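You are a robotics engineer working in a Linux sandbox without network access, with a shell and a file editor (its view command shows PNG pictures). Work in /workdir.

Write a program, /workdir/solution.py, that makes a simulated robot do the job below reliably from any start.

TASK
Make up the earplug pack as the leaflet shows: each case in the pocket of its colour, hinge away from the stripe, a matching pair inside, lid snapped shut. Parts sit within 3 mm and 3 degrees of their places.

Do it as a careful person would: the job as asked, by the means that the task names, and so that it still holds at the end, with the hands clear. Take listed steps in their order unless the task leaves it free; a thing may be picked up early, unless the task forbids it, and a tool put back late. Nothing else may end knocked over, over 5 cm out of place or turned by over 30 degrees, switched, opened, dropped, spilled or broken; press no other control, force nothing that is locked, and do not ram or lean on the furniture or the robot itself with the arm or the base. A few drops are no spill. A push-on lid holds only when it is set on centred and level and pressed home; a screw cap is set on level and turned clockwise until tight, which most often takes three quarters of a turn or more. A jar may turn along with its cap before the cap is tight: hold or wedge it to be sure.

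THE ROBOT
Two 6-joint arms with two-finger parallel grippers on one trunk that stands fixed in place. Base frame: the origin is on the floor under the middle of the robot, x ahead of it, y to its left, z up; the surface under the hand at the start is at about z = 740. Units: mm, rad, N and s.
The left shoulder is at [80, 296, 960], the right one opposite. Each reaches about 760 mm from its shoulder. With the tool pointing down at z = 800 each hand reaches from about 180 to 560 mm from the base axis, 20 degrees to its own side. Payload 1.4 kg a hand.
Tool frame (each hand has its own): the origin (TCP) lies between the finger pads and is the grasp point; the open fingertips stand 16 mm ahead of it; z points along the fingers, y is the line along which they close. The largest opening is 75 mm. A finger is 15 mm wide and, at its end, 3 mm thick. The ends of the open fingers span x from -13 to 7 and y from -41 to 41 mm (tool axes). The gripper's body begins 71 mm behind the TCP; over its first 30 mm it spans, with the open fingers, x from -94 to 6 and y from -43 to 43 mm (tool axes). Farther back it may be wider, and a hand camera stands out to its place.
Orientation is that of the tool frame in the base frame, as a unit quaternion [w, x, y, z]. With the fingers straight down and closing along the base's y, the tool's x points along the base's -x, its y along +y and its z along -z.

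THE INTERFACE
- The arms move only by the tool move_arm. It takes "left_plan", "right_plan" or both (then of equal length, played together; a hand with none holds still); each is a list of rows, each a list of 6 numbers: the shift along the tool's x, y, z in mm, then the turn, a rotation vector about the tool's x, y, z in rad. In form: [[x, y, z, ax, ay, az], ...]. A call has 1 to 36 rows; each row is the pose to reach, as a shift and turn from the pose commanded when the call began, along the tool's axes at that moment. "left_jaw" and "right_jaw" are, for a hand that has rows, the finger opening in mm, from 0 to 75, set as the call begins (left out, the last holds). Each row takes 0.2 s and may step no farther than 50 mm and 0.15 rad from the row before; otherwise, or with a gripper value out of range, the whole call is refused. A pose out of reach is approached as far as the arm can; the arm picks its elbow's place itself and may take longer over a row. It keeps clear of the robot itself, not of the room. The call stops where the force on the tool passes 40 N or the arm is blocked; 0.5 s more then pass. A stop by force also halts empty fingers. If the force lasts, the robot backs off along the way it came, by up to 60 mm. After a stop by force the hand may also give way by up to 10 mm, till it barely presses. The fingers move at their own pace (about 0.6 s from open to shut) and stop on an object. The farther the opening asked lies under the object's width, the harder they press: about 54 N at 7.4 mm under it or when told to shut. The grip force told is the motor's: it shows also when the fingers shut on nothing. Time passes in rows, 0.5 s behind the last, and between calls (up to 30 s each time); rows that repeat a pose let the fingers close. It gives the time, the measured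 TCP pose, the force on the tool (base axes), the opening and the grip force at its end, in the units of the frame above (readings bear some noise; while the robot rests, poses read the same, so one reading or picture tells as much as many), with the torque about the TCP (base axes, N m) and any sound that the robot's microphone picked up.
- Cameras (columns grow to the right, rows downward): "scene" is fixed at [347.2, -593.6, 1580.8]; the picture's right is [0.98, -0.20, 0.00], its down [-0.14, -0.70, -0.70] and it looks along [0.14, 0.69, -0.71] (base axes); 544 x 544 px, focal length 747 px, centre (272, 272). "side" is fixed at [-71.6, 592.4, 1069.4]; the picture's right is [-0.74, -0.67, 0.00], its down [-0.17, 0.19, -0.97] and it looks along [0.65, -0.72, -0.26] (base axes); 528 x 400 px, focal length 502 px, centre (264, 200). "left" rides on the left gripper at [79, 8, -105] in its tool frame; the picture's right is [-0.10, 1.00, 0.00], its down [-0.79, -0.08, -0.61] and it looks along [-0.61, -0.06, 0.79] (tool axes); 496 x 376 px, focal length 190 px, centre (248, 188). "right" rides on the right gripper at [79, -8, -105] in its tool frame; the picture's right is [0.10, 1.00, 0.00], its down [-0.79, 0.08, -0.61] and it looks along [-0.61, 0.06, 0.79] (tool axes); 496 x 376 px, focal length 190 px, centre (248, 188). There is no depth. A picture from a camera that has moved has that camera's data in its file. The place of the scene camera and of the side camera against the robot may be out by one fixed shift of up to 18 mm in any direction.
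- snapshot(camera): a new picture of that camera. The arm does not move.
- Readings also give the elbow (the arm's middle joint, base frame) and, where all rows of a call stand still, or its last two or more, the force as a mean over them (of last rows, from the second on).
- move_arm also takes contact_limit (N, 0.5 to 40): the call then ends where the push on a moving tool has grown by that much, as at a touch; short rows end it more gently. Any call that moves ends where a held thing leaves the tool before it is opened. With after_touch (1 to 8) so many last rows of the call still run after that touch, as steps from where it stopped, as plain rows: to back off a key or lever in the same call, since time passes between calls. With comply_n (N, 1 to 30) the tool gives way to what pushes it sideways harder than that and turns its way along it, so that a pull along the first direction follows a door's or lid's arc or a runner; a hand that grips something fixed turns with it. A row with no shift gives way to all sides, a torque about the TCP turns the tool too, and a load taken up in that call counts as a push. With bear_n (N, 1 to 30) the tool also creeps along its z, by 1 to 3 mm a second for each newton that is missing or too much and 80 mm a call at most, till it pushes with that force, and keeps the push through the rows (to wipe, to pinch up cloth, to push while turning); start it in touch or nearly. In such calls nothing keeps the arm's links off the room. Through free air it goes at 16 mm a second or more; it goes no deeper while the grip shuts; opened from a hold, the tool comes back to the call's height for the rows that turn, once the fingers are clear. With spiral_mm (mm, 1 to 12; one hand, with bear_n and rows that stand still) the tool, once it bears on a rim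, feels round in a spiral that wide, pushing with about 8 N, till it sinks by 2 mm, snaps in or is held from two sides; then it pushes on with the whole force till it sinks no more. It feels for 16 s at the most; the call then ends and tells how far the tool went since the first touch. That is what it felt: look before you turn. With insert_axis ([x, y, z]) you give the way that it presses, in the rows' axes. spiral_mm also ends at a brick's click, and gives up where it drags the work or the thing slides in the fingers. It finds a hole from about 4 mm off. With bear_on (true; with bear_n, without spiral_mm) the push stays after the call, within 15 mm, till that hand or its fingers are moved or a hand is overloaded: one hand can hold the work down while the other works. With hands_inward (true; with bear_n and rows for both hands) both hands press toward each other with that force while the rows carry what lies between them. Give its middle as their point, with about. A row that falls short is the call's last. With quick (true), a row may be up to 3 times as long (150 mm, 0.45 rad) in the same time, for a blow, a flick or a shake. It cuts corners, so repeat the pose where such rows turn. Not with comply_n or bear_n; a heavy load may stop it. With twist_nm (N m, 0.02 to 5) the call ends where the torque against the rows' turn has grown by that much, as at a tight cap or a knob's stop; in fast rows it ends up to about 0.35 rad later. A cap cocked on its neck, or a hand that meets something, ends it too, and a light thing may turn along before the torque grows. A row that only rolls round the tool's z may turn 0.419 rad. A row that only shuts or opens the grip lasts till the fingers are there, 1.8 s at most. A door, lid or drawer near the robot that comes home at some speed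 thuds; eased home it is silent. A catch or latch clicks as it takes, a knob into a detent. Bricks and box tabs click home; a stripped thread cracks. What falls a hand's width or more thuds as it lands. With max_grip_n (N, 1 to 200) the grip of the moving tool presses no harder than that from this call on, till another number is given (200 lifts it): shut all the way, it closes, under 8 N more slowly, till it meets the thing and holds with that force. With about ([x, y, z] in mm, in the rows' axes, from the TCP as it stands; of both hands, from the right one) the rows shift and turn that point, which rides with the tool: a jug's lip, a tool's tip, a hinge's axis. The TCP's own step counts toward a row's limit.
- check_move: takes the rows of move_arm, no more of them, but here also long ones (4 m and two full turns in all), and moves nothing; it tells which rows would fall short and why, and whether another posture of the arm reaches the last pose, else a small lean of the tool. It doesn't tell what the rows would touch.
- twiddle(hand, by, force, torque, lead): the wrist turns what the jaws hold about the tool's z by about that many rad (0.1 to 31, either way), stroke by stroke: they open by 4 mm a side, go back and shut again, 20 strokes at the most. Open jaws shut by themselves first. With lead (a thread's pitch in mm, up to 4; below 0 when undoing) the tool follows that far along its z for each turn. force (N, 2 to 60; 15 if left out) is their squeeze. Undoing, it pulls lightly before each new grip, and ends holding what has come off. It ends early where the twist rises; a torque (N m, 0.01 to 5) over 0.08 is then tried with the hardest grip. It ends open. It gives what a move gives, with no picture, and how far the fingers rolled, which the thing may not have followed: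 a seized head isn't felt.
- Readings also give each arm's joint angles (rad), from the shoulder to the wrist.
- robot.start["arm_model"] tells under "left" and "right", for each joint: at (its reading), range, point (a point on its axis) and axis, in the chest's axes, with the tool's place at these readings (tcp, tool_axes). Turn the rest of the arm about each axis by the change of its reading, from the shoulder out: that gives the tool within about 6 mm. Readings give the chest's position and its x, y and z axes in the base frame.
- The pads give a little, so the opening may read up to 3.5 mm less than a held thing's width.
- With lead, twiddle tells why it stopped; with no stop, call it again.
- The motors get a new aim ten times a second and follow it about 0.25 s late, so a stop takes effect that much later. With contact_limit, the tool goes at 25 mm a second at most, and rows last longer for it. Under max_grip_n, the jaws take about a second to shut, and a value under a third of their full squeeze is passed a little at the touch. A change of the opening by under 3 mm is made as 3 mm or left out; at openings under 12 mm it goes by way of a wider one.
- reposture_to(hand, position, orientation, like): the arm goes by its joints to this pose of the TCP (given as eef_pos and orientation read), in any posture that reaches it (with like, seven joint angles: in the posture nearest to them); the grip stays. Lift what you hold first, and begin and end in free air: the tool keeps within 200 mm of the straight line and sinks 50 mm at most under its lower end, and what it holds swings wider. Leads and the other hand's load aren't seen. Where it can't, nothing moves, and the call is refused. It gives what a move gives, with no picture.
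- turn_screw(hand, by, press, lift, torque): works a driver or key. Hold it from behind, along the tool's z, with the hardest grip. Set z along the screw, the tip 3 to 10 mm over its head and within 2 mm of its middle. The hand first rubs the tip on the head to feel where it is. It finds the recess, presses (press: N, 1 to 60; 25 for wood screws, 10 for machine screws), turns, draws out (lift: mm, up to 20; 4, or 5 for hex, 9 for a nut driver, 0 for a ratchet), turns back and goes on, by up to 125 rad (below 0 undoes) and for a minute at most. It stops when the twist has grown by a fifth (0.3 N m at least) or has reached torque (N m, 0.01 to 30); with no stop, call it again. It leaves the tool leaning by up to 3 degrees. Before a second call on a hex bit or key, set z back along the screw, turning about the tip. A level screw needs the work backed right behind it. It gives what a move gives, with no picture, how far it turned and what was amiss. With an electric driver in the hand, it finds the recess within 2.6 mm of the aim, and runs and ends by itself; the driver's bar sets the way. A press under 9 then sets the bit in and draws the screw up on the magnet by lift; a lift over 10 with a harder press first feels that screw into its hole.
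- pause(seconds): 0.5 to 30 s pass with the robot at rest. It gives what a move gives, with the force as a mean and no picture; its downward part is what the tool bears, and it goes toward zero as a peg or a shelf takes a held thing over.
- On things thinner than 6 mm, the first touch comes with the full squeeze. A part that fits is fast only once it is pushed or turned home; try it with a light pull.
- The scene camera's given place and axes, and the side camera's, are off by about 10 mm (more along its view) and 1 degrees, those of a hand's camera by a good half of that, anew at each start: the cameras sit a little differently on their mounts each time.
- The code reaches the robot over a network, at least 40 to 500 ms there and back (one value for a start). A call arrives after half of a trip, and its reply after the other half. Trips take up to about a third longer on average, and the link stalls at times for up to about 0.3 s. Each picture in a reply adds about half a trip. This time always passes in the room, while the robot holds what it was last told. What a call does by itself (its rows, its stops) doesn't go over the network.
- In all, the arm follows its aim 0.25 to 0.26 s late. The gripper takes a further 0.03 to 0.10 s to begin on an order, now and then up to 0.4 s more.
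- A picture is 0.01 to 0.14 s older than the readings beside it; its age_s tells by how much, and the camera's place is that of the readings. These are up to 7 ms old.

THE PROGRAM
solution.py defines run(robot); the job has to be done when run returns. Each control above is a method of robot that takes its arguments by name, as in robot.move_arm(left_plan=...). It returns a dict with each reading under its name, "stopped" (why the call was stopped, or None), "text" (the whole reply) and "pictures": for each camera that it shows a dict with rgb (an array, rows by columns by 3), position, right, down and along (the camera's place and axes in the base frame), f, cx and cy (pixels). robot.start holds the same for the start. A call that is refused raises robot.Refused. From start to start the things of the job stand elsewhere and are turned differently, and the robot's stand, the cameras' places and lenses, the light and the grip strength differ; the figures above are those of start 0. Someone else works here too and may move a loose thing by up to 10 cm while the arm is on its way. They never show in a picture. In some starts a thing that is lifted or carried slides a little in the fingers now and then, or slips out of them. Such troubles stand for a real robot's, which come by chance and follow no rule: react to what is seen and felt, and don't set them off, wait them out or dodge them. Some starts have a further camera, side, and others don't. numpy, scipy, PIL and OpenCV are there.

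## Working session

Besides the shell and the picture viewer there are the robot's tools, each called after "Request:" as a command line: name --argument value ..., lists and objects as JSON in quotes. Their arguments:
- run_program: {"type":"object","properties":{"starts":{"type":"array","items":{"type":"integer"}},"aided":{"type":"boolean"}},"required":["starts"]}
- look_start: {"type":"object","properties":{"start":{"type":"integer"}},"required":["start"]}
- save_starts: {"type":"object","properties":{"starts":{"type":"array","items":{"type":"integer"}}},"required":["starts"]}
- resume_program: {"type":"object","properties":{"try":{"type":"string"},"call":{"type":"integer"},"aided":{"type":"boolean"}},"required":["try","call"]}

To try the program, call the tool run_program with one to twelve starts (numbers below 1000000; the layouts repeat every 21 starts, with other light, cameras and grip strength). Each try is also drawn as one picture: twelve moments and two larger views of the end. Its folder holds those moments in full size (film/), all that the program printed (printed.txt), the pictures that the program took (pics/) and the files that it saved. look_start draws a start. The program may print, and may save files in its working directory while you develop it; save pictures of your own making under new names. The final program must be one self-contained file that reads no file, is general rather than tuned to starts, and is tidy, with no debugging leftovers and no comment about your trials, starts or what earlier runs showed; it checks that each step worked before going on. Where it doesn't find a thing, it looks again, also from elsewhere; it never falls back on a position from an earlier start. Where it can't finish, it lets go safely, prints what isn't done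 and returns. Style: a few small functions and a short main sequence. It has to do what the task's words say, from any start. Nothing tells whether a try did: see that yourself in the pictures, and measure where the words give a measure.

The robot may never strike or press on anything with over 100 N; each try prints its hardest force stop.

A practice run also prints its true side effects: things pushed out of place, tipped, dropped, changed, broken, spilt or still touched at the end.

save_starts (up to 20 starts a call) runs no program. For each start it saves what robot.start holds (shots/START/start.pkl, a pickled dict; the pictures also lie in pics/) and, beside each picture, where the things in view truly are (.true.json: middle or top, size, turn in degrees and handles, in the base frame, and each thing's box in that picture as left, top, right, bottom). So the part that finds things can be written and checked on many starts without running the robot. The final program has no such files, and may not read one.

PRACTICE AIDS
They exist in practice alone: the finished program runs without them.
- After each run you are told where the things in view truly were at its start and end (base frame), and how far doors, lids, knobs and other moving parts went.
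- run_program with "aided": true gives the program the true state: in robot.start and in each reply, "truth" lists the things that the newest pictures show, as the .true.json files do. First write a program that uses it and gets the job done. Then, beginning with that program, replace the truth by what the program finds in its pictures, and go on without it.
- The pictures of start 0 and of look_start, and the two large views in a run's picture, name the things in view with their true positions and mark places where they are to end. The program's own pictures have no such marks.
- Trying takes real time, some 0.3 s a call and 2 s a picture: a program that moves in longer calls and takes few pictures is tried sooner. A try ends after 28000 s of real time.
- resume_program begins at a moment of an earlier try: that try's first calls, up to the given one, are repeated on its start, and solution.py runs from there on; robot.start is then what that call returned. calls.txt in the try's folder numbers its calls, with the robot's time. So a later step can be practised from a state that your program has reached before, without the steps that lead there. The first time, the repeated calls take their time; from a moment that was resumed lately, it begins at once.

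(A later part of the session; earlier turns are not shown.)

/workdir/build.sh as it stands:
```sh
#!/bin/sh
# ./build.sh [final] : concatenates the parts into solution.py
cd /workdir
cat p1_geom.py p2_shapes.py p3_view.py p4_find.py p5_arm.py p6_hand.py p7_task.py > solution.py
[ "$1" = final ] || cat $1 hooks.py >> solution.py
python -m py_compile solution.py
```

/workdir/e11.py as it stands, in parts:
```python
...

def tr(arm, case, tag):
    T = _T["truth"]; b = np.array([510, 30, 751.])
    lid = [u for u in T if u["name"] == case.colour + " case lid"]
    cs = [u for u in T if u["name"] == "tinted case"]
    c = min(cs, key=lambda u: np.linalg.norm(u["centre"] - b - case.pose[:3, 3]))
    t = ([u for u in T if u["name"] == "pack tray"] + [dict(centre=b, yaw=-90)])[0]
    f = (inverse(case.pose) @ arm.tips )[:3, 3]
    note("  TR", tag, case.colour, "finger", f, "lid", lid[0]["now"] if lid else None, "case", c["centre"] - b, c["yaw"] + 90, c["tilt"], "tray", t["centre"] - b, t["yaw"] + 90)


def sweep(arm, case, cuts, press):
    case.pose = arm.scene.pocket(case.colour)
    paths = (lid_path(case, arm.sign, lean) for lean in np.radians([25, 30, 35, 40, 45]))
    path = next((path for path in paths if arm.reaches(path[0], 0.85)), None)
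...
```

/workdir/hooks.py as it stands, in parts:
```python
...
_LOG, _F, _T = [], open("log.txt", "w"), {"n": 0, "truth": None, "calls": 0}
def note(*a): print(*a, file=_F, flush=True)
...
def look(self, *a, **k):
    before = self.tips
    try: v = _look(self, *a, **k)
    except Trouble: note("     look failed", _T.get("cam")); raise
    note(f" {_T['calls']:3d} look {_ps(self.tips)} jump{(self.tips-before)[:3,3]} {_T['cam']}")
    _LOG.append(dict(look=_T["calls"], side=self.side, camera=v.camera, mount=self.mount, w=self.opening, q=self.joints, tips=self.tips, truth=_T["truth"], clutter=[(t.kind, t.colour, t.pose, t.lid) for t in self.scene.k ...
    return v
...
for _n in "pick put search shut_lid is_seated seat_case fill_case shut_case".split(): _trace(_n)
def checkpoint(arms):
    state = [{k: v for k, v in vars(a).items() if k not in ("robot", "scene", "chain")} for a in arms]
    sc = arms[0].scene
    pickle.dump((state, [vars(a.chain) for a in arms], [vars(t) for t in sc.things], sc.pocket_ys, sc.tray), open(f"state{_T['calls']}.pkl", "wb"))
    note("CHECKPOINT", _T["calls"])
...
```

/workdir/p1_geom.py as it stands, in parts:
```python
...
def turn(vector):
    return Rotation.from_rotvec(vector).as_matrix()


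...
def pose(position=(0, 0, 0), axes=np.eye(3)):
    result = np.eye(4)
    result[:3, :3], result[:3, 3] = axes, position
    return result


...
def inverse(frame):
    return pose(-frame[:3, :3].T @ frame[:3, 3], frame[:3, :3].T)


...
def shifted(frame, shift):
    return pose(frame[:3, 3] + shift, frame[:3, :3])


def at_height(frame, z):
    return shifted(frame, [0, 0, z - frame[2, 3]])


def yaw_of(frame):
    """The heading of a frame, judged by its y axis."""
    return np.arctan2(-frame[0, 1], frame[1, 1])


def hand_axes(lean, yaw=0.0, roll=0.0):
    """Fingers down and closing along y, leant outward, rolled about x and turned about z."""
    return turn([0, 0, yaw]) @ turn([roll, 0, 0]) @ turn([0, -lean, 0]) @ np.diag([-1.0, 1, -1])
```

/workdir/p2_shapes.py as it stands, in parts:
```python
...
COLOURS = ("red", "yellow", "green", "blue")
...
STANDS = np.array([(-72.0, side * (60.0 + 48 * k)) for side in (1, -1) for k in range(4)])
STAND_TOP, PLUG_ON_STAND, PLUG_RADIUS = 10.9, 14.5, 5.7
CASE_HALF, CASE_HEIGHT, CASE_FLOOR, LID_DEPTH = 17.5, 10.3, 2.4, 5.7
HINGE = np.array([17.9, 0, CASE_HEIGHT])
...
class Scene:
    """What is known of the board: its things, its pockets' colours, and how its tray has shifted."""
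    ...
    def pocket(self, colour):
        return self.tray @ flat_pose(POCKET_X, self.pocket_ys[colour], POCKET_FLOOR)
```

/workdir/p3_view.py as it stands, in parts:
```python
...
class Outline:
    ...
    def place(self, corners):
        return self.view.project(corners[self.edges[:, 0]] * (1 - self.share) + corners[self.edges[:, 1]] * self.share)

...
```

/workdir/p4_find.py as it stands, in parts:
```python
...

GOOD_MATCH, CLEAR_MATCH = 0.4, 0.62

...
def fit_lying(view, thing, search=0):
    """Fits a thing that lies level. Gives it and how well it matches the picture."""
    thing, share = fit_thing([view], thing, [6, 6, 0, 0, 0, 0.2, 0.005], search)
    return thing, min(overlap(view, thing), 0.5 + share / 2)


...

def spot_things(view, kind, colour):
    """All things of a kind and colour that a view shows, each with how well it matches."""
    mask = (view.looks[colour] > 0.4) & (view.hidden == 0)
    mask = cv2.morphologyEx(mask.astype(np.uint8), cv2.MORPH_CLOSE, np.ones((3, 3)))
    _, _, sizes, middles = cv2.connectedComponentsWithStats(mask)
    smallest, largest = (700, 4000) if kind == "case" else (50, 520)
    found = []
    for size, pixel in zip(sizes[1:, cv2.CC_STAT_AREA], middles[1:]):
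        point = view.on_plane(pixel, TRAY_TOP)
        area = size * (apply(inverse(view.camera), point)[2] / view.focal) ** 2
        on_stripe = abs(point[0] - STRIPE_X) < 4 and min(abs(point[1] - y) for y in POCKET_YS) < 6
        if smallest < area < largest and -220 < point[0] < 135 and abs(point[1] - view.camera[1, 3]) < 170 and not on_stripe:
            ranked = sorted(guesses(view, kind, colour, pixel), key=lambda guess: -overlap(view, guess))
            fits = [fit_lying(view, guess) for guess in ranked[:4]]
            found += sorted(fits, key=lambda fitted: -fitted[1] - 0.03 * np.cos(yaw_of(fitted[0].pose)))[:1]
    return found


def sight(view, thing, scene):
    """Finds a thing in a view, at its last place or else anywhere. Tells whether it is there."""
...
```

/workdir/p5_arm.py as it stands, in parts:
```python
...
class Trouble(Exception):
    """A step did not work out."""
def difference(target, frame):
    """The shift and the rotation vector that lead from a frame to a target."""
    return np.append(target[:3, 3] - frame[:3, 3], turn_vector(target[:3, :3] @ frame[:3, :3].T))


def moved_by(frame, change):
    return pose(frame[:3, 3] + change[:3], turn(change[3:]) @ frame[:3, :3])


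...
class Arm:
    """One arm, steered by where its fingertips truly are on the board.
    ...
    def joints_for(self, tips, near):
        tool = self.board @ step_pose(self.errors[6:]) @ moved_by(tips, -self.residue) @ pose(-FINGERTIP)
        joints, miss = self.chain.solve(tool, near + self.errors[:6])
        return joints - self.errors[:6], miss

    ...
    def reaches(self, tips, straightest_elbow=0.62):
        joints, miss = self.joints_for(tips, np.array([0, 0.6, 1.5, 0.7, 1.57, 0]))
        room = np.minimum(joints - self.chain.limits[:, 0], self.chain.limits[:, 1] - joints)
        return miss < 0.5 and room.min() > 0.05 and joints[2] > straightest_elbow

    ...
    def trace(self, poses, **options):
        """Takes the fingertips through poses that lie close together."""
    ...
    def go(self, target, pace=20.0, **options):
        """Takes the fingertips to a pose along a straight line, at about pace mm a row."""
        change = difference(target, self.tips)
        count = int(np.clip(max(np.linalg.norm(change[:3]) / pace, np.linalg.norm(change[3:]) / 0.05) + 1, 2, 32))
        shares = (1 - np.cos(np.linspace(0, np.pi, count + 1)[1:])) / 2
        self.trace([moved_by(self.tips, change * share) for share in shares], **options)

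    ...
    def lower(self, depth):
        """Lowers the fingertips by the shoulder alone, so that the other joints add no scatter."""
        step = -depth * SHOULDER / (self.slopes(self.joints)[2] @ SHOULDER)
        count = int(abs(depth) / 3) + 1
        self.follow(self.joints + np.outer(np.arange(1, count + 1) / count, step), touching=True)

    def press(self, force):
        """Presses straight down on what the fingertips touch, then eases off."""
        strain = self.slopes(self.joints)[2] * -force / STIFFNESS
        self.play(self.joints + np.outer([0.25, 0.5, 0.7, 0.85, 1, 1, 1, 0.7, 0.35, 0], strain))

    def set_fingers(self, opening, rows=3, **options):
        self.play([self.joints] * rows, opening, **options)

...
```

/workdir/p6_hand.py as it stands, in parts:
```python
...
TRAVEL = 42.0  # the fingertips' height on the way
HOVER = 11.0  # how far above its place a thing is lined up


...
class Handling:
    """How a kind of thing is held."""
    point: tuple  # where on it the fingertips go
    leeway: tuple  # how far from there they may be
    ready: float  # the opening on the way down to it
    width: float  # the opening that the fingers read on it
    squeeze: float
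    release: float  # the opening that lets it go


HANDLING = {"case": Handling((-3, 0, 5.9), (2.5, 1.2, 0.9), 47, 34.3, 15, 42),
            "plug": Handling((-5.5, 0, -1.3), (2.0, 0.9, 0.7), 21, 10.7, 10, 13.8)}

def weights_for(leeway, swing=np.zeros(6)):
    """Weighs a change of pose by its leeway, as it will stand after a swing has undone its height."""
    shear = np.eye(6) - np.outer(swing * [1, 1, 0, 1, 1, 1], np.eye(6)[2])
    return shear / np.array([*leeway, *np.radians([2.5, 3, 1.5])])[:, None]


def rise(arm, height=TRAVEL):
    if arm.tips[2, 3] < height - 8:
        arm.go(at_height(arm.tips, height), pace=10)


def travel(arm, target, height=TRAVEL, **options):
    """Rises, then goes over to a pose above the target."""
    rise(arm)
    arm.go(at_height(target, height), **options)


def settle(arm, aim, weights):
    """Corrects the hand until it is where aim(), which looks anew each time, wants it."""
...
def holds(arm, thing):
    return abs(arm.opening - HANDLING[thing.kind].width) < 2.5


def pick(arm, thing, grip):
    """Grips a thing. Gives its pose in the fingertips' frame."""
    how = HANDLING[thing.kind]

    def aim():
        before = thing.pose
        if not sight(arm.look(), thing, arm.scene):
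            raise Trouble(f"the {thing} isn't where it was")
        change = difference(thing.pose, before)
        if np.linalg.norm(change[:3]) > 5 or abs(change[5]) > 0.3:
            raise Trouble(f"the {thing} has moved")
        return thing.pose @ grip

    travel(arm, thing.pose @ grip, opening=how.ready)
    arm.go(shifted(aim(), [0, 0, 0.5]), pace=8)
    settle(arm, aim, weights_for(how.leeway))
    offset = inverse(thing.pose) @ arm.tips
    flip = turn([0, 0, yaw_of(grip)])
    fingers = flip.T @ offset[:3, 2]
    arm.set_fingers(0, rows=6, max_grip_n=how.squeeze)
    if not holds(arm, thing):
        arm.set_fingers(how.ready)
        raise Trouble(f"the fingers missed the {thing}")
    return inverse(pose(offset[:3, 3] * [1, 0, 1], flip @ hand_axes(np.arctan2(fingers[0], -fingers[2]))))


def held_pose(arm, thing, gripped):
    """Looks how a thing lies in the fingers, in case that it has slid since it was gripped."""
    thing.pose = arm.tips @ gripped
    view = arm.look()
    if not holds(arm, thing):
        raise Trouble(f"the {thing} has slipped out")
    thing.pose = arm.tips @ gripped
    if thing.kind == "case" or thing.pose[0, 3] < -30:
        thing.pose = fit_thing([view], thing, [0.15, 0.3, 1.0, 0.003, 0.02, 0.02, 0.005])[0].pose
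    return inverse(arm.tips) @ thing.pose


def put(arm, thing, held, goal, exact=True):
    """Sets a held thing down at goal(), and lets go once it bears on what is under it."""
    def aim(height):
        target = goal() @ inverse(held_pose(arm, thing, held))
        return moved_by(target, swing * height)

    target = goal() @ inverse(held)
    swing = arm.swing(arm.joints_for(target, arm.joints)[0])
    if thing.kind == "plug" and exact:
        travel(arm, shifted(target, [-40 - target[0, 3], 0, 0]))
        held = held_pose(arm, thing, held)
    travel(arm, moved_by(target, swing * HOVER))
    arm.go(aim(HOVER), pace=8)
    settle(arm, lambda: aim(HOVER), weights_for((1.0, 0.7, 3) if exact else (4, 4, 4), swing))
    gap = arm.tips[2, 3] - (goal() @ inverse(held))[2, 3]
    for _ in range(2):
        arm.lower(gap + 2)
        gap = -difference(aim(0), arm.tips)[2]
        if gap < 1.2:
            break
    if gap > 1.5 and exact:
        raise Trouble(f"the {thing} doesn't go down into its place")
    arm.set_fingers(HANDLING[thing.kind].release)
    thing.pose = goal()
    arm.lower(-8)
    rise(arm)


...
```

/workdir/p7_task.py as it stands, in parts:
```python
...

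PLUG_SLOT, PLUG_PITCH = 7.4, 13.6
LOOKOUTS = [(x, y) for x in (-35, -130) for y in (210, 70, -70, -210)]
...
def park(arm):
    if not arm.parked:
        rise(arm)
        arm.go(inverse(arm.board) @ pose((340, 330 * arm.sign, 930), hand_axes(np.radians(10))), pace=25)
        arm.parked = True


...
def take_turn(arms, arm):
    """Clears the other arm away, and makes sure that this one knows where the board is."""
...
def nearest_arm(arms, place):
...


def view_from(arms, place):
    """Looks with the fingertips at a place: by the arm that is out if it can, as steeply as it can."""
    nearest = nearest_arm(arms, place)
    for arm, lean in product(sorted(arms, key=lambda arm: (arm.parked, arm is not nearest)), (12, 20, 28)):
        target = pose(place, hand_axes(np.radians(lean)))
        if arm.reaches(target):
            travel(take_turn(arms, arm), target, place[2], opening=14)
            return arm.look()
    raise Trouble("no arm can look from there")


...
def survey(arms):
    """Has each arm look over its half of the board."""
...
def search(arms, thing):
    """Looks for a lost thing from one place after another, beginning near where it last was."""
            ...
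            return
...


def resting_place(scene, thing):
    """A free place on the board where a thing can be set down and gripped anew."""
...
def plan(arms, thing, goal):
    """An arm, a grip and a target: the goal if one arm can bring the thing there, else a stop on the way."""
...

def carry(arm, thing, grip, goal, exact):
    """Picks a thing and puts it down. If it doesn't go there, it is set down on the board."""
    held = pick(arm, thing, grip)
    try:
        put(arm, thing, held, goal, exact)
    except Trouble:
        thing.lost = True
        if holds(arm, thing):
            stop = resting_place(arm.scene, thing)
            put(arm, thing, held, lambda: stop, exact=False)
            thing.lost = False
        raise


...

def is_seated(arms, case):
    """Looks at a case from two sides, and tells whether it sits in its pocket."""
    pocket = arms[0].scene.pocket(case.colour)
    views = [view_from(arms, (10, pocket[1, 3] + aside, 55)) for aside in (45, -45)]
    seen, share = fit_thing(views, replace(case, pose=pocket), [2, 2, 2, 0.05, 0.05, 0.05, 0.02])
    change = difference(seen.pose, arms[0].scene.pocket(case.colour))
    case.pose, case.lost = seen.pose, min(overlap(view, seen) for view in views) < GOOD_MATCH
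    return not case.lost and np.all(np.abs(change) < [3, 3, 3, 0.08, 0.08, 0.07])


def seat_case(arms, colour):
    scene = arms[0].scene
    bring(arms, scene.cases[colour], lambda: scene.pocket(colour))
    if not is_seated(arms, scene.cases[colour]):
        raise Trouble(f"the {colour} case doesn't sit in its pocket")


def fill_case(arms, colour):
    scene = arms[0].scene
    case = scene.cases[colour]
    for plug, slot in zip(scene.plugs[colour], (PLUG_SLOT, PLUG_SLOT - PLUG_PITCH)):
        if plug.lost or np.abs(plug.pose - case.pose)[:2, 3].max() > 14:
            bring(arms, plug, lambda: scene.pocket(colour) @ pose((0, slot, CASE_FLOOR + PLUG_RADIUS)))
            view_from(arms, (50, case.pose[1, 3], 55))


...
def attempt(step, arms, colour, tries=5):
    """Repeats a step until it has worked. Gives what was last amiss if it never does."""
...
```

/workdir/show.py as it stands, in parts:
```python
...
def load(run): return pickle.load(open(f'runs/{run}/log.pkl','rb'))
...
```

```bash
cd /workdir && grep -n -m1 -B9 -A12 "TR entry red" runs/020_start7/log.txt | cut -c1-170; echo; grep -n -m2 -B9 -A3 "TR entry yellow" runs/020_start7/log.txt | cut -c1-170 | tail -14;  grep -n -m1 -B2 -A6 "TR entry green" runs/020_start7/log.txt | cut -c1-170
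```

```text
151-  TR press9 click green finger [ 1.1  0.9 19.1] lid -0.0 case [ 33. -27.   9.] 0.0 0 tray [29.  1.  4.] 0.0
152- 111 r 8r (36.5,-25.3,54.0|r0.8 p47.1 y-0.6) dq[ -1 -60 -22  82  -1  -1] miss[-1  1  1  4 -1  1] w15.1 F[2 1 0] 
153- 112 look (35.7,-26.0,52.8|r0.8 p46.9 y-0.7) jump[-0.7 -0.8 -1.2] sh 0.89 chi 1.1 tray[-0.5  0.2]
154-  TR up green finger [ 1.1  1.3 49.3] lid -0.0 case [ 33. -27.   9.] 0.0 0 tray [29.  1.  4.] 0.0
155- 113 r 22r (-165.8,-378.1,178.0|r0.2 p9.3 y3.0) dq[-832 -762  419  871 -496 -735] miss[ -3 -10   7  -9   0  -4] w15.1 F[0 0 1] 
156- 114 l 23r (96.0,81.5,50.8|r0.1 p29.9 y-0.2) dq[  427  1004 -1017  -304   177   386] miss[-3  2  0 -5 -1  0] w15.1 F[-1  0  0] 
157- 115 look (96.5,82.1,51.1|r0.1 p29.9 y-0.2) jump[0.5 0.6 0.3] sh 0.99 chi 1.0 tray[-0.5  0.3]
158- 116 l 8r (98.4,81.6,19.5|r0.0 p30.0 y-0.1) dq[ -1  33  63 -97  -1   0] miss[-1 -9 18 -8 -1 -1] w15.1 F[-9  3  0] 
159- 117 look (97.3,81.2,20.1|r-0.0 p30.0 y-0.2) jump[-1.1 -0.3  0.6] sh 0.98 chi 1.9 tray[-0.7  0.2]
160:  TR entry red finger [62.6 -1.4 16.6] lid 148.1 case [35. 84.  9.] 0.0 0 tray [29.  1.  4.] 0.0
161- 118 l 8r (80.4,83.4,16.8|r0.2 p29.5 y0.1) dq[  7 -86 161 -74   5   8] miss[-1 -6 -7  4 -2 -3] w15.1 F[ 1 -1  0] 
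162- 119 look (81.2,83.2,17.1|r0.2 p29.7 y0.0) jump[ 0.8 -0.2  0.3] sh 0.90 chi 0.7 tray[-0.7  0.2]
163-  TR to5 red finger [46.6  0.6 13.6] lid 145.1 case [22. 84. 12.] 3.0 10 tray [29.  1.  4.] 0.0
164- 120 l 8r (74.2,84.0,25.0|r0.1 p29.7 y0.0) dq[  4 -55  55  -7  -1   2] miss[ 2 -7 -6  7  1 -1] w15.1 F[ 4 -2 -1] 
165- 121 look (74.3,85.1,24.3|r0.1 p29.6 y0.2) jump[ 0.1  1.  -0.7] sh 0.89 chi 1.3 tray[-0.7  0.2]
166-  TR to9 red finger [39.7  2.4 20.8] lid 145.6 case [19. 84. 13.] 3.0 12 tray [29.  1.  4.] 0.0
167- 122 l 8r (64.3,84.7,30.1|r0.1 p29.5 y-0.2) dq[ 10 -59  70 -17   3   3] miss[ 3 -9 -1  1  3  3] w15.1 F[ 3 -2 -1] 
168- 123 look (64.0,83.9,30.0|r0.1 p29.5 y-0.2) jump[-0.2 -0.8 -0.1] sh 0.87 chi 0.7 tray[-0.8  0.1]
169-  TR to13 red finger [29.4  1.2 26.5] lid 146.0 case [16. 84. 16.] 2.0 26 tray [29.  1.  4.] 0.0
170- 124 l 8r (52.5,83.1,31.7|r0.2 p29.7 y-0.1) dq[ 10 -56  82 -33   7  10] miss[ -1  -4 -11  10  -2  -1] w15.1 F[4 0 0] 
171- 125 look (52.7,84.1,32.0|r0.3 p29.7 y-0.0) jump[0.2 1.  0.3] sh 0.90 chi 1.0 tray[-0.8  0.2]
172-  TR to17 red finger [18.1  1.4 28.5] lid 146.0 case [16. 84. 16.] 2.0 26 tray [29.  1.  4.] 0.0

--
276- 203 look (95.6,28.1,16.3|r0.2 p39.7 y-0.2) jump[-0.4 -1.6  0.3] sh 0.85 chi 1.1 tray[-0.4  0.5]
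277- 204 l 6r (98.1,28.4,18.0|r0.2 p40.4 y0.1) dq[ 0 -6  0 -8  7  0] miss[ 0 -4 -3  4 -1  0] w15.1 F[ 3 -3  0] 
278- 205 look (98.0,28.6,17.5|r0.3 p40.4 y0.1) jump[-0.1  0.2 -0.5] sh 0.93 chi 0.9 tray[-0.5  0.5]
279- 206 l 6r (98.0,28.6,17.5|r0.2 p40.4 y0.1) dq[ 0 -5  0  0  0  0] miss[ 0 -5  0  0  0 -1] w15.1 F[ 4 -2  0] 
280- 207 look (98.0,28.7,17.6|r0.3 p40.4 y0.1) jump[-0.   0.1  0.1] sh 0.92 chi 0.7 tray[-0.5  0.6]
281- 208 l 6r (99.8,28.1,23.4|r-0.2 p40.8 y-0.0) dq[ 0 -5  0  0 -2  0] miss[2 5 0 0 3 1] w15.1 F[ 5 -3  0] 
282- 209 look (99.4,27.3,23.4|r-0.2 p40.8 y-0.1) jump[-0.5 -0.8  0.1] sh 0.91 chi 1.2 tray[-0.6  0.6]
283- 210 l 6r (97.7,27.7,19.0|r0.2 p40.4 y-0.1) dq[0 5 0 0 2 0] miss[-2 -3  1 -2 -2  0] w15.1 F[-2  1  0] 
284- 211 look (98.3,28.3,19.4|r0.1 p40.5 y0.0) jump[0.6 0.7 0.5] sh 0.93 chi 0.5 tray[-0.6  0.6]
285:  TR entry yellow finger [63.5  0.3 15.9] lid 147.3 case [33. 28. 11.] 0.0 4 tray [29.  0.  4.] 0.0
286- 212 l 32r (27.7,29.7,16.6|r0.0 p39.7 y0.0) dq[  63 -237  455 -194   31   56] miss[ 2 -2 -7  5  2 -1] w15.1 F[-3  2  0] 
287- 213 look (28.8,30.6,17.4|r0.0 p39.9 y0.2) jump[1.1 0.9 0.7] sh 0.87 chi 1.7 tray[-0.6  0.6]
288-  TR to29 yellow finger [-6.   2.5 13.9] lid 146.5 case [23. 28. 12.] 0.0 9 tray [29.  0.  4.] 0.0
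87-  65 r 8r (100.0,-26.2,22.6|r0.1 p45.2 y0.3) dq[  2  42  29 -71   4   1] miss[0 2 0 2 0 1] w15.1 F[2 1 0] 
88-  66 look (100.1,-26.9,22.2|r0.1 p45.1 y0.2) jump[ 0.1 -0.7 -0.5] sh 0.93 chi 0.8 tray[0.5 0.3]
89:  TR entry green finger [64.6 -0.1 18.7] lid 147.3 case [ 35. -26.   9.] 0.0 0 tray [30.  1.  4.] 0.0
90-  67 r 8r (89.0,-26.7,26.2|r0.2 p45.8 y-0.2) dq[ 16 -60 110 -43  11  13] miss[ 1 -4 10  6 -8 -1] w15.1 F[2 1 0] 
91-  68 look (91.2,-27.6,27.1|r0.2 p45.9 y-0.3) jump[ 2.2 -0.9  1. ] sh 0.95 chi 2.8 tray[0.6 0.3]
92-  TR to5 green finger [55.7 -0.7 23.6] lid 132.8 case [ 33. -26.   9.] 0.0 0 tray [29.  1.  4.] 0.0
93-  69 r 8r (79.6,-27.1,36.7|r0.1 p45.9 y-0.0) dq[ 15 -55  73   1  -1  10] miss[ 2  2  3 10 -8  3] w15.1 F[3 2 1] 
94-  70 look (79.1,-27.4,36.7|r0.0 p45.9 y-0.1) jump[-0.5 -0.3 -0. ] sh 0.93 chi 1.5 tray[0.2 0.4]
95-  TR to9 green finger [43.6 -0.5 33.2] lid 108.0 case [ 33. -26.   9.] 0.0 0 tray [29.  1.  4.] 0.0
```

```bash
cd /workdir && for s in 0 4 8; do grep -m1 -B11 "TROUBLE in put the .* case" runs/017_start$s/log.txt | cut -c1-150; echo; done
```

```text
  62 look (34.9,26.2,19.1|r-0.4 p26.1 y-0.1) jump[-0.6  0.2 -0.5] sh 0.97 chi 1.2 tray[ 0.3 -0.1]
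       yellow case (38.2,26.0,14.2|r-0.4 p-0.9 y-0.1) d[ 0.  -0.1  0.3] lid 147 sh 0.87 ov 0.83 TRUE [38.  26.  13.8] t1 y0
  63 l 6r (36.9,26.4,19.5|r-0.6 p26.5 y0.0) dq[ 0  0  0 -6  0  0] miss[2 0 0 1 0 0] w34.3 F[-1 -1  0] 
  64 look (36.8,25.5,19.6|r-0.6 p26.6 y-0.1) jump[-0.1 -0.9  0.1] sh 0.97 chi 1.4 tray[ 0.3 -0.1]
       yellow case (40.1,25.4,14.8|r-0.6 p-1.4 y-0.2) d[ 0.  -0.1  0.2] lid 147 sh 0.88 ov 0.81 TRUE [40.  26.  14.8] t2 y0
  65 l 9r (34.2,26.7,11.6|r-0.3 p25.8 y-0.1) dq[ 0 26  0  0  0  0] miss[ 0 10 -1  2  0  0] w34.3 F[-2  1  2] 
  66 look (34.1,26.7,12.1|r-0.3 p25.8 y-0.1) jump[-0.  -0.   0.5] sh 0.96 chi 1.1 tray[0.4 0. ]
       yellow case (37.4,26.7,7.2|r-0.3 p-0.6 y-0.1) d[0.  0.  0.2] lid 147 sh 0.92 ov 0.78 TRUE [38.  27.   6.8] t1 y0
  67 l 6r (33.9,26.8,11.7|r-0.3 p25.8 y-0.1) dq[ 0 12  0  0  0  0] miss[ 0 11  0  0  0  0] w34.3 F[-3  1  1] 
  68 look (34.0,26.7,11.8|r-0.3 p25.8 y-0.0) jump[ 0.  -0.   0.1] sh 0.96 chi 1.0 tray[0.4 0.1]
       yellow case (37.2,26.7,6.8|r-0.3 p-0.6 y-0.2) d[0.  0.  0.2] lid 147 sh 0.92 ov 0.77 TRUE [38.  27.   6.8] t1 y0
TROUBLE in put the yellow case doesn't go down into its place

  56 look (37.7,26.7,40.6|r0.5 p26.4 y-0.1) jump[-0.4 -1.6 -1.3] sh 0.94 chi 1.0 tray[ 0.7 -0.2]
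       yellow case (38.4,26.7,35.6|r0.5 p-1.0 y0.4) d[ 0.  -0.1  0.4] lid 147 sh 0.85 ov 0.80 TRUE [39.  27.  35.8] t1 y0
  57 r 7r (39.0,29.2,18.7|r0.7 p26.2 y-0.7) dq[  4  38  15 -53   3  11] miss[ 2 -5  8 -6  3 -2] w34.3 F[-6 -4  0] 
  58 look (39.1,28.5,17.9|r0.6 p26.1 y-0.6) jump[ 0.1 -0.7 -0.8] sh 0.95 chi 1.5 tray[ 0.9 -0.1]
       yellow case (39.8,28.6,12.8|r0.6 p-0.7 y-0.4) d[0.  0.  0.3] lid 147 sh 0.78 ov 0.70 TRUE [40.  28.  12.8] t1 y0
  59 r 8r (37.2,27.4,11.4|r0.2 p25.6 y-0.6) dq[ 0 21  0  0  0  0] miss[0 8 1 0 0 0] w34.3 F[-4 -3  1] 
  60 look (36.9,27.7,12.0|r0.3 p25.6 y-0.6) jump[-0.3  0.3  0.6] sh 0.95 chi 0.8 tray[ 1.  -0.1]
       yellow case (37.5,27.8,6.8|r0.3 p-0.1 y-0.2) d[0.  0.1 0.2] lid 147 sh 0.79 ov 0.68 TRUE [38.  27.   6.8] t0 y0
  61 r 6r (36.2,27.3,11.1|r0.2 p25.4 y-0.6) dq[ 0 10  0  0  0  0] miss[ 0  9 -1 -1  0  0] w34.3 F[-8 -6  1] 
  62 look (36.6,27.7,11.7|r0.2 p25.5 y-0.5) jump[0.4 0.4 0.6] sh 0.95 chi 0.7 tray[0.8 0. ]
       yellow case (37.3,27.9,6.5|r0.2 p-0.0 y-0.1) d[0.  0.1 0.2] lid 147 sh 0.78 ov 0.68 TRUE [38.  27.   6.8] t0 y0
TROUBLE in put the yellow case doesn't go down into its place

  76 look (37.3,-29.8,41.5|r-0.5 p31.2 y-0.1) jump[ 0.6  1.6 -1. ] sh 0.91 chi 1.8 tray[-0.2 -0.7]
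       green case (38.1,-29.8,35.9|r-0.5 p-0.6 y0.1) d[-0.  -0.   0.2] lid 147 sh 0.73 ov 0.75 TRUE [ 38.  -30.   35.8] t1 y0
  77 l 7r (38.1,-31.1,19.8|r-0.6 p31.4 y-0.3) dq[  2  19  52 -79   0  -4] miss[  0  -9  17 -11   0  -1] w34.0 F[-5  3  0] 
  78 look (37.7,-31.2,19.5|r-0.5 p31.4 y-0.3) jump[-0.3 -0.1 -0.3] sh 0.93 chi 1.1 tray[-0.2 -0.8]
       green case (38.5,-31.3,13.9|r-0.5 p-0.7 y-0.2) d[-0.  -0.   0.2] lid 147 sh 0.85 ov 0.74 TRUE [ 39.  -31.   13.8] t1 y0
  79 l 9r (36.1,-30.0,12.4|r-0.2 p30.8 y-0.3) dq[ 0 22  0  0  0  0] miss[ 0  8  2  0  0 -1] w34.0 F[-1  1  1] 
  80 look (36.1,-30.2,12.6|r-0.2 p30.9 y-0.4) jump[-0.  -0.2  0.2] sh 0.92 chi 0.8 tray[-0.2 -0.9]
       green case (36.8,-30.3,7.0|r-0.1 p-0.3 y-0.2) d[-0.  -0.1  0.2] lid 147 sh 0.87 ov 0.73 TRUE [ 37.  -30.    6.8] t0 y0
  81 l 6r (35.6,-29.8,11.9|r-0.1 p30.8 y-0.4) dq[ 0 10  0  0  0  0] miss[ 0 10 -2  0  0  1] w34.0 F[ 5 -4  0] 
  82 look (35.8,-30.1,12.3|r-0.1 p30.8 y-0.4) jump[ 0.3 -0.3  0.4] sh 0.91 chi 0.3 tray[-0.1 -0.9]
       green case (36.6,-30.2,6.7|r-0.1 p-0.3 y-0.2) d[-0.  -0.1  0.2] lid 147 sh 0.83 ov 0.73 TRUE [ 37.  -30.    6.8] t0 y0
TROUBLE in put the green case doesn't go down into its place
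```

```bash
cd /workdir && cat > t21.py <<'EOF'
import pickle,numpy as np,sys
np.set_printoptions(precision=2,suppress=True)
for s,by in ((0,80),(4,-70),(7,30),(8,30)):
    L=pickle.load(open(f'runs/017_start{s}/log.pkl','rb'))
    o=[]
    for d in L:
        if 'look' in d and d['look']<330:
            t=[u for u in d['truth'] if u['name']=='pack tray']
            if t: o.append((d['look'],*d['tray'][:2,3],t[0]['centre'][0]-540,t[0]['centre'][1]-by,d['tips'][0,3],d['tips'][1,3],d['side']=='left'))
    o=np.array(o)
    print(s,'true',np.unique(o[:,3:5],axis=0).tolist())
    for name,m in (('tray',(o[:,5]>0)&(abs(o[:,6])<100)),('stand',o[:,5]<-50)):
        for l in (1,0):
            k=m&(o[:,7]==l)
            if k.any(): print('  ',name,'LR'[1-l],k.sum(),(o[k,1:3]-o[k,3:5]).mean(0),(o[k,1:3]-o[k,3:5]).std(0))
    F=[d for d in L if 'fit' in d]
EOF
python t21.py
```

```text
0 true [[0.0, 0.0], [1.0, 0.0], [1.0, 1.0]]
   tray L 53 [ 0.28 -0.1 ] [0.25 0.19]
   tray R 3 [ 0.14 -0.11] [0.08 0.01]
   stand L 43 [ 0.46 -0.18] [0.21 0.15]
   stand R 2 [-0.09 -0.08] [0.   0.01]
4 true [[0.0, 0.0], [1.0, 0.0], [1.0, 1.0]]
   tray L 24 [ 0.09 -0.18] [0.14 0.16]
   tray R 26 [-0.19 -0.18] [0.12 0.12]
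   stand L 38 [ 0.09 -0.31] [0.09 0.09]
   stand R 13 [-0.11 -0.33] [0.11 0.2 ]
7 true [[0.0, 0.0], [0.0, 1.0]]
   tray L 45 [ 0.43 -0.09] [0.23 0.16]
   tray R 10 [0.07 0.02] [0.07 0.1 ]
   stand L 46 [ 0.65 -0.21] [0.17 0.14]
8 true [[0.0, -1.0], [0.0, 0.0]]
   tray L 36 [0.6 0.3] [0.38 0.27]
   tray R 18 [0.54 0.59] [0.18 0.49]
   stand L 39 [0.9  0.19] [0.16 0.14]
   stand R 3 [0.71 0.1 ] [0.1  0.11]
```

```bash
cd /workdir
python - <<'EOF'
s=open('p4_find.py').read()
s=s.replace('''            found += sorted(fits, key=lambda fitted: -fitted[1] - 0.03 * np.cos(yaw_of(fitted[0].pose)))[:1]
''','''            found += sorted(fits, key=lambda fitted: -fitted[1] - 0.15 * on_stand(fitted[0]))[:1]
''')
s=s.replace('''def spot_things(view''','''def on_stand(thing):
    return thing.pose[2, 3] > STAND_TOP and np.abs(STANDS - thing.pose[:2, 3]).max(axis=1).min() < 2.5 and abs(yaw_of(thing.pose)) < 0.3


def spot_things(view''')
s=s.replace('GOOD_MATCH, CLEAR_MATCH = 0.4, 0.62','GOOD_MATCH, CLEAR_MATCH = 0.4, 0.5')
open('p4_find.py','w').write(s)

s=open('p6_hand.py').read()
a=s.index('def pick(');b=s.index('def held_pose')
s=s[:a]+'''def pick(arm, thing, grip):
    """Grips a thing. Gives its pose in the fingertips' frame."""
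    how = HANDLING[thing.kind]

    def aim():
        seen, match = fit_lying(arm.look(), thing)
        if match < how.least_match:
            raise Trouble(f"the {thing} isn't where it was")
        if thing.kind == "case":
            thing.pose = seen.pose
        return thing.pose @ grip

    travel(arm, thing.pose @ grip, opening=how.ready)
    before = thing.pose
    if not sight(arm.look(), thing, arm.scene):
        raise Trouble(f"the {thing} isn't where it was")
    change = difference(thing.pose, before)
    if np.linalg.norm(change[:3]) > 6 or abs(change[5]) > 0.3:
        raise Trouble(f"the {thing} has moved")
    arm.go(shifted(thing.pose @ grip, [0, 0, 1]), pace=8)
    settle(arm, aim, weights_for(how.leeway))
    offset = inverse(thing.pose) @ arm.tips
    flip = turn([0, 0, yaw_of(grip)])
    fingers = flip.T @ offset[:3, 2]
    arm.set_fingers(0, rows=6, max_grip_n=how.squeeze)
    if not holds(arm, thing):
        arm.set_fingers(how.ready)
        raise Trouble(f"the fingers missed the {thing}")
    return inverse(pose(offset[:3, 3] * [1, 0, 1], flip @ hand_axes(np.arctan2(fingers[0], -fingers[2]))))


'''+s[b:]
s=s.replace('''    release: float  # the opening that lets it go
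''','''    release: float  # the opening that lets it go
    least_match: float  # how well it still shows between the fingers
''').replace('47, 34.3, 15, 42)','47, 34.3, 15, 44, 0.4)').replace('(2.0, 0.9, 0.7), 21, 10.7, 10, 13.8)','(2.2, 1.2, 0.8), 21, 10.7, 10, 14, 0.08)')
a=s.index('def put(')
s=s[:a]+'''def put(arm, thing, held, goal, leeway=(4, 4, 4), lowest=0.0):
    """Sets a held thing down at goal(). The fingertips go no lower than lowest."""
    def aim(height, held_now):
        target = goal() @ inverse(held_now)
        target = at_height(target, max(target[2, 3], lowest))
        return shifted(moved_by(target, swing * (height - 2)), [0, 0, 2]) if height else target

    swing = arm.swing(arm.joints_for(goal() @ inverse(held), arm.joints)[0])
    if lowest:
        travel(arm, shifted(aim(0, held), [-40 - aim(0, held)[0, 3], 0, 0]))
        held = held_pose(arm, thing, held)
    travel(arm, aim(HOVER, held))
    for _ in range(4):
        arm.go(aim(HOVER, held_pose(arm, thing, held)), pace=8)
        settle(arm, lambda: aim(HOVER, held_pose(arm, thing, held)), weights_for(leeway, swing))
        gap = arm.tips[2, 3] - aim(0, inverse(arm.tips) @ thing.pose)[2, 3]
        for _ in range(2):
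            arm.lower(gap + (0 if lowest else 2))
            gap = -difference(aim(0, held_pose(arm, thing, held)), arm.tips)[2]
            if gap < 1.5:
                arm.set_fingers(HANDLING[thing.kind].release)
                thing.pose = goal()
                return rise(arm)
    raise Trouble(f"the {thing} doesn't go down into its place")


def lid_path(case, lean, preload=2.0):
    """Poses for the fingers, whose near edges push a lid's free edge up and towards its hinge.

    Pushed so, the case stays down in its pocket. Once the lid lies along the fingers, their tips
    carry it on round until it is flat."""
    angles = np.r_[np.radians([6, 12, 18, 24, 30]), np.linspace(np.radians(37), lean + np.radians(81), 14)]
    radii = LID_REACH + np.r_[9, 7, 4.5, 2, -0.5, np.full(14, -preload)]
    tips = radii * np.exp(1j * angles) + 10 * np.exp(1j * (lean - np.pi / 2))
    tips = np.append(tips, abs(tips[-1]) * np.exp(1j * np.linspace(np.angle(tips[-1]), np.radians(162), 8)[1:]))
    return [case.pose @ pose(HINGE + (tip.real - 2, 0, tip.imag), hand_axes(lean)) for tip in tips]


def shut_lid(arm, case, preload=2.0, stop=None):
    """Swings a lid over and, without letting it spring back, presses it home."""
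    paths = (lid_path(case, lean, preload) for lean in np.radians([30, 35, 40, 45]))
    path = next((path for path in paths if arm.reaches(path[0], 0.55)), None)
    if not path:
        raise Trouble(f"the {arm.side} arm doesn't reach the lid of the {case}")

    def aim():
        arm.look()
        return path[0]

    rise(arm, TRAVEL + 15)
    travel(arm, path[0], height=TRAVEL + 10, opening=14)
    arm.go(aim(), pace=8)
    settle(arm, aim, weights_for((2, 2, 2)))
    arm.trace(path[1:stop], touching=True)
    heard = arm.reading["heard"]
    arm.look()
    tr(arm, case, f"swept p{preload} {heard}")
    for force in (6, 10, 15, 22) if not stop else ():
        if heard == "click" or arm.tips[2, 3] < 17:
            break
        arm.press(force)
        heard = arm.reading["heard"]
        arm.look()
        tr(arm, case, f"press{force} {heard}")
    arm.go(shifted(arm.tips, [-8, 0, 35]), pace=8)
'''
s=s.replace('HOVER = 11.0  # how far above its place a thing is lined up\n','HOVER = 10.0  # how far above its place a thing is lined up\nLID_REACH = 37.7  # from a hinge to the fingers that touch the free edge of its lid\n')
s=s.replace('heard = arm.reading["heard"]','heard = arm.reading.get("heard")')
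open('p6_hand.py','w').write(s)

s=open('p7_task.py').read()
a=s.index('def carry(');b=s.index('def is_seated')
s=s[:a]+'''def carry(arm, thing, grip, goal, **options):
    """Picks a thing and puts it down. If it doesn't go there, it is set down on the board."""
    held = pick(arm, thing, grip)
    try:
        put(arm, thing, held, goal, **options)
    except Trouble:
        thing.lost = True
        if holds(arm, thing):
            stop = resting_place(arm.scene, thing)
            put(arm, thing, held, lambda: stop)
            thing.lost = False
        raise


def bring(arms, thing, goal, **options):
    """Brings a thing to goal(), by way of stops on the board where one grip can't do it."""
    for _ in range(3):
        if thing.lost:
            search(arms, thing)
        final = goal()
        arm, grip, target = plan(arms, thing, final)
        if target is final:
            return carry(take_turn(arms, arm), thing, grip, goal, **options)
        carry(take_turn(arms, arm), thing, grip, lambda: target)
        park(arm)
    raise Trouble(f"the {thing} can't be turned to fit")


'''+s[b:]
s=s.replace('bring(arms, scene.cases[colour], lambda: scene.pocket(colour))','bring(arms, scene.cases[colour], lambda: scene.pocket(colour), leeway=(1.0, 0.7, 3))')
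s=s.replace('''pose((0, slot, CASE_FLOOR + PLUG_RADIUS)))
''','''pose((0.5, slot, CASE_FLOOR + PLUG_RADIUS)),
                  leeway=(1.6, 1.0, 3), lowest=RIM_CLEAR)
''').replace('PLUG_SLOT, PLUG_PITCH = 7.4, 13.6','PLUG_SLOT, PLUG_PITCH = 7.0, 13.8\nRIM_CLEAR = 15.6')
s=s.replace('for arm, lean in product(sorted(arms, key=lambda arm: (arm.parked, arm is not nearest)), (12, 20, 28)):','for arm, lean in product(sorted(arms, key=lambda arm: (arm.parked, arm is not nearest)), (12, 20, 28, 35)):')
open('p7_task.py','w').write(s)

s=open('hooks.py').read()
s=s.replace('def checkpoint(arms)','''def tr(arm, case, tag):
    T = _T["truth"]
    if not T or "board" not in _T: return
    b = _T["board"]
    lid = [u for u in T if u["name"] == case.colour + " case lid"]
    cs = [u for u in T if u["name"] == "tinted case"]
    c = min(cs, key=lambda u: np.linalg.norm(u["centre"] - b - case.pose[:3, 3]))
    t = ([u for u in T if u["name"] == "pack tray"] + [dict(centre=b, yaw=-90)])[0]
    ps = [u for u in T if u["name"] == "silicone plug" and np.abs(np.subtract(u["centre"], c["centre"])).max() < 25]
    f = (inverse(case.pose) @ arm.tips)[:3, 3]
    note("  TR", tag, case.colour, "f", f, "lid", lid[0]["now"] if lid else None, "case", c["centre"] - b, c["yaw"] + 90, c["tilt"], "tray", (t["centre"] - b)[:2], t["yaw"] + 90, *[f"P{np.subtract(u['centre'], c['centre'])}{u['yaw'] + 90:.0f},{u['tilt']}" for u in ps])
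    return lid[0]["now"] if lid else None, c["tilt"], c["centre"][2] - b[2]
def checkpoint(arms)''')
open('hooks.py','w').write(s)
EOF
cat > e12.py <<'EOF'


def run(robot):
    scene = Scene()
    arms = [Arm(robot, "left", scene), Arm(robot, "right", scene)]
    survey(arms)
    for step in (seat_case, fill_case):
        for colour in COLOURS:
            attempt(step, arms, colour)
            if step is fill_case: tr(arms[0], scene.cases[colour], "filled")
        checkpoint(arms)
    k = 0
    for colour in sorted(COLOURS, key=lambda c: scene.pocket(c)[1, 3]):
        case = scene.cases[colour]
        for trial in range(4):
            arm = take_turn(arms, nearest_arm(arms, scene.pocket(colour)[:3, 3]))
            case.pose = scene.pocket(colour)
            k += 1
            try:
                shut_lid(arm, case, (0.5, 2, 3.5)[k % 3], -3 if trial < 3 else None)
                robot.pause(seconds=2); _T["calls"] += 1
                arm.look()
            except Trouble: break
            lid, tilt, z = tr(arm, case, "after")
            if tilt > 1 or z > 9.5:
                case.lost = True
                attempt(seat_case, arms, colour, 3)
        case.lid = 0.0
        is_seated(arms, case)
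    for arm in arms: park(arm)
EOF
./build.sh e12.py
```

```text
(no output)
```

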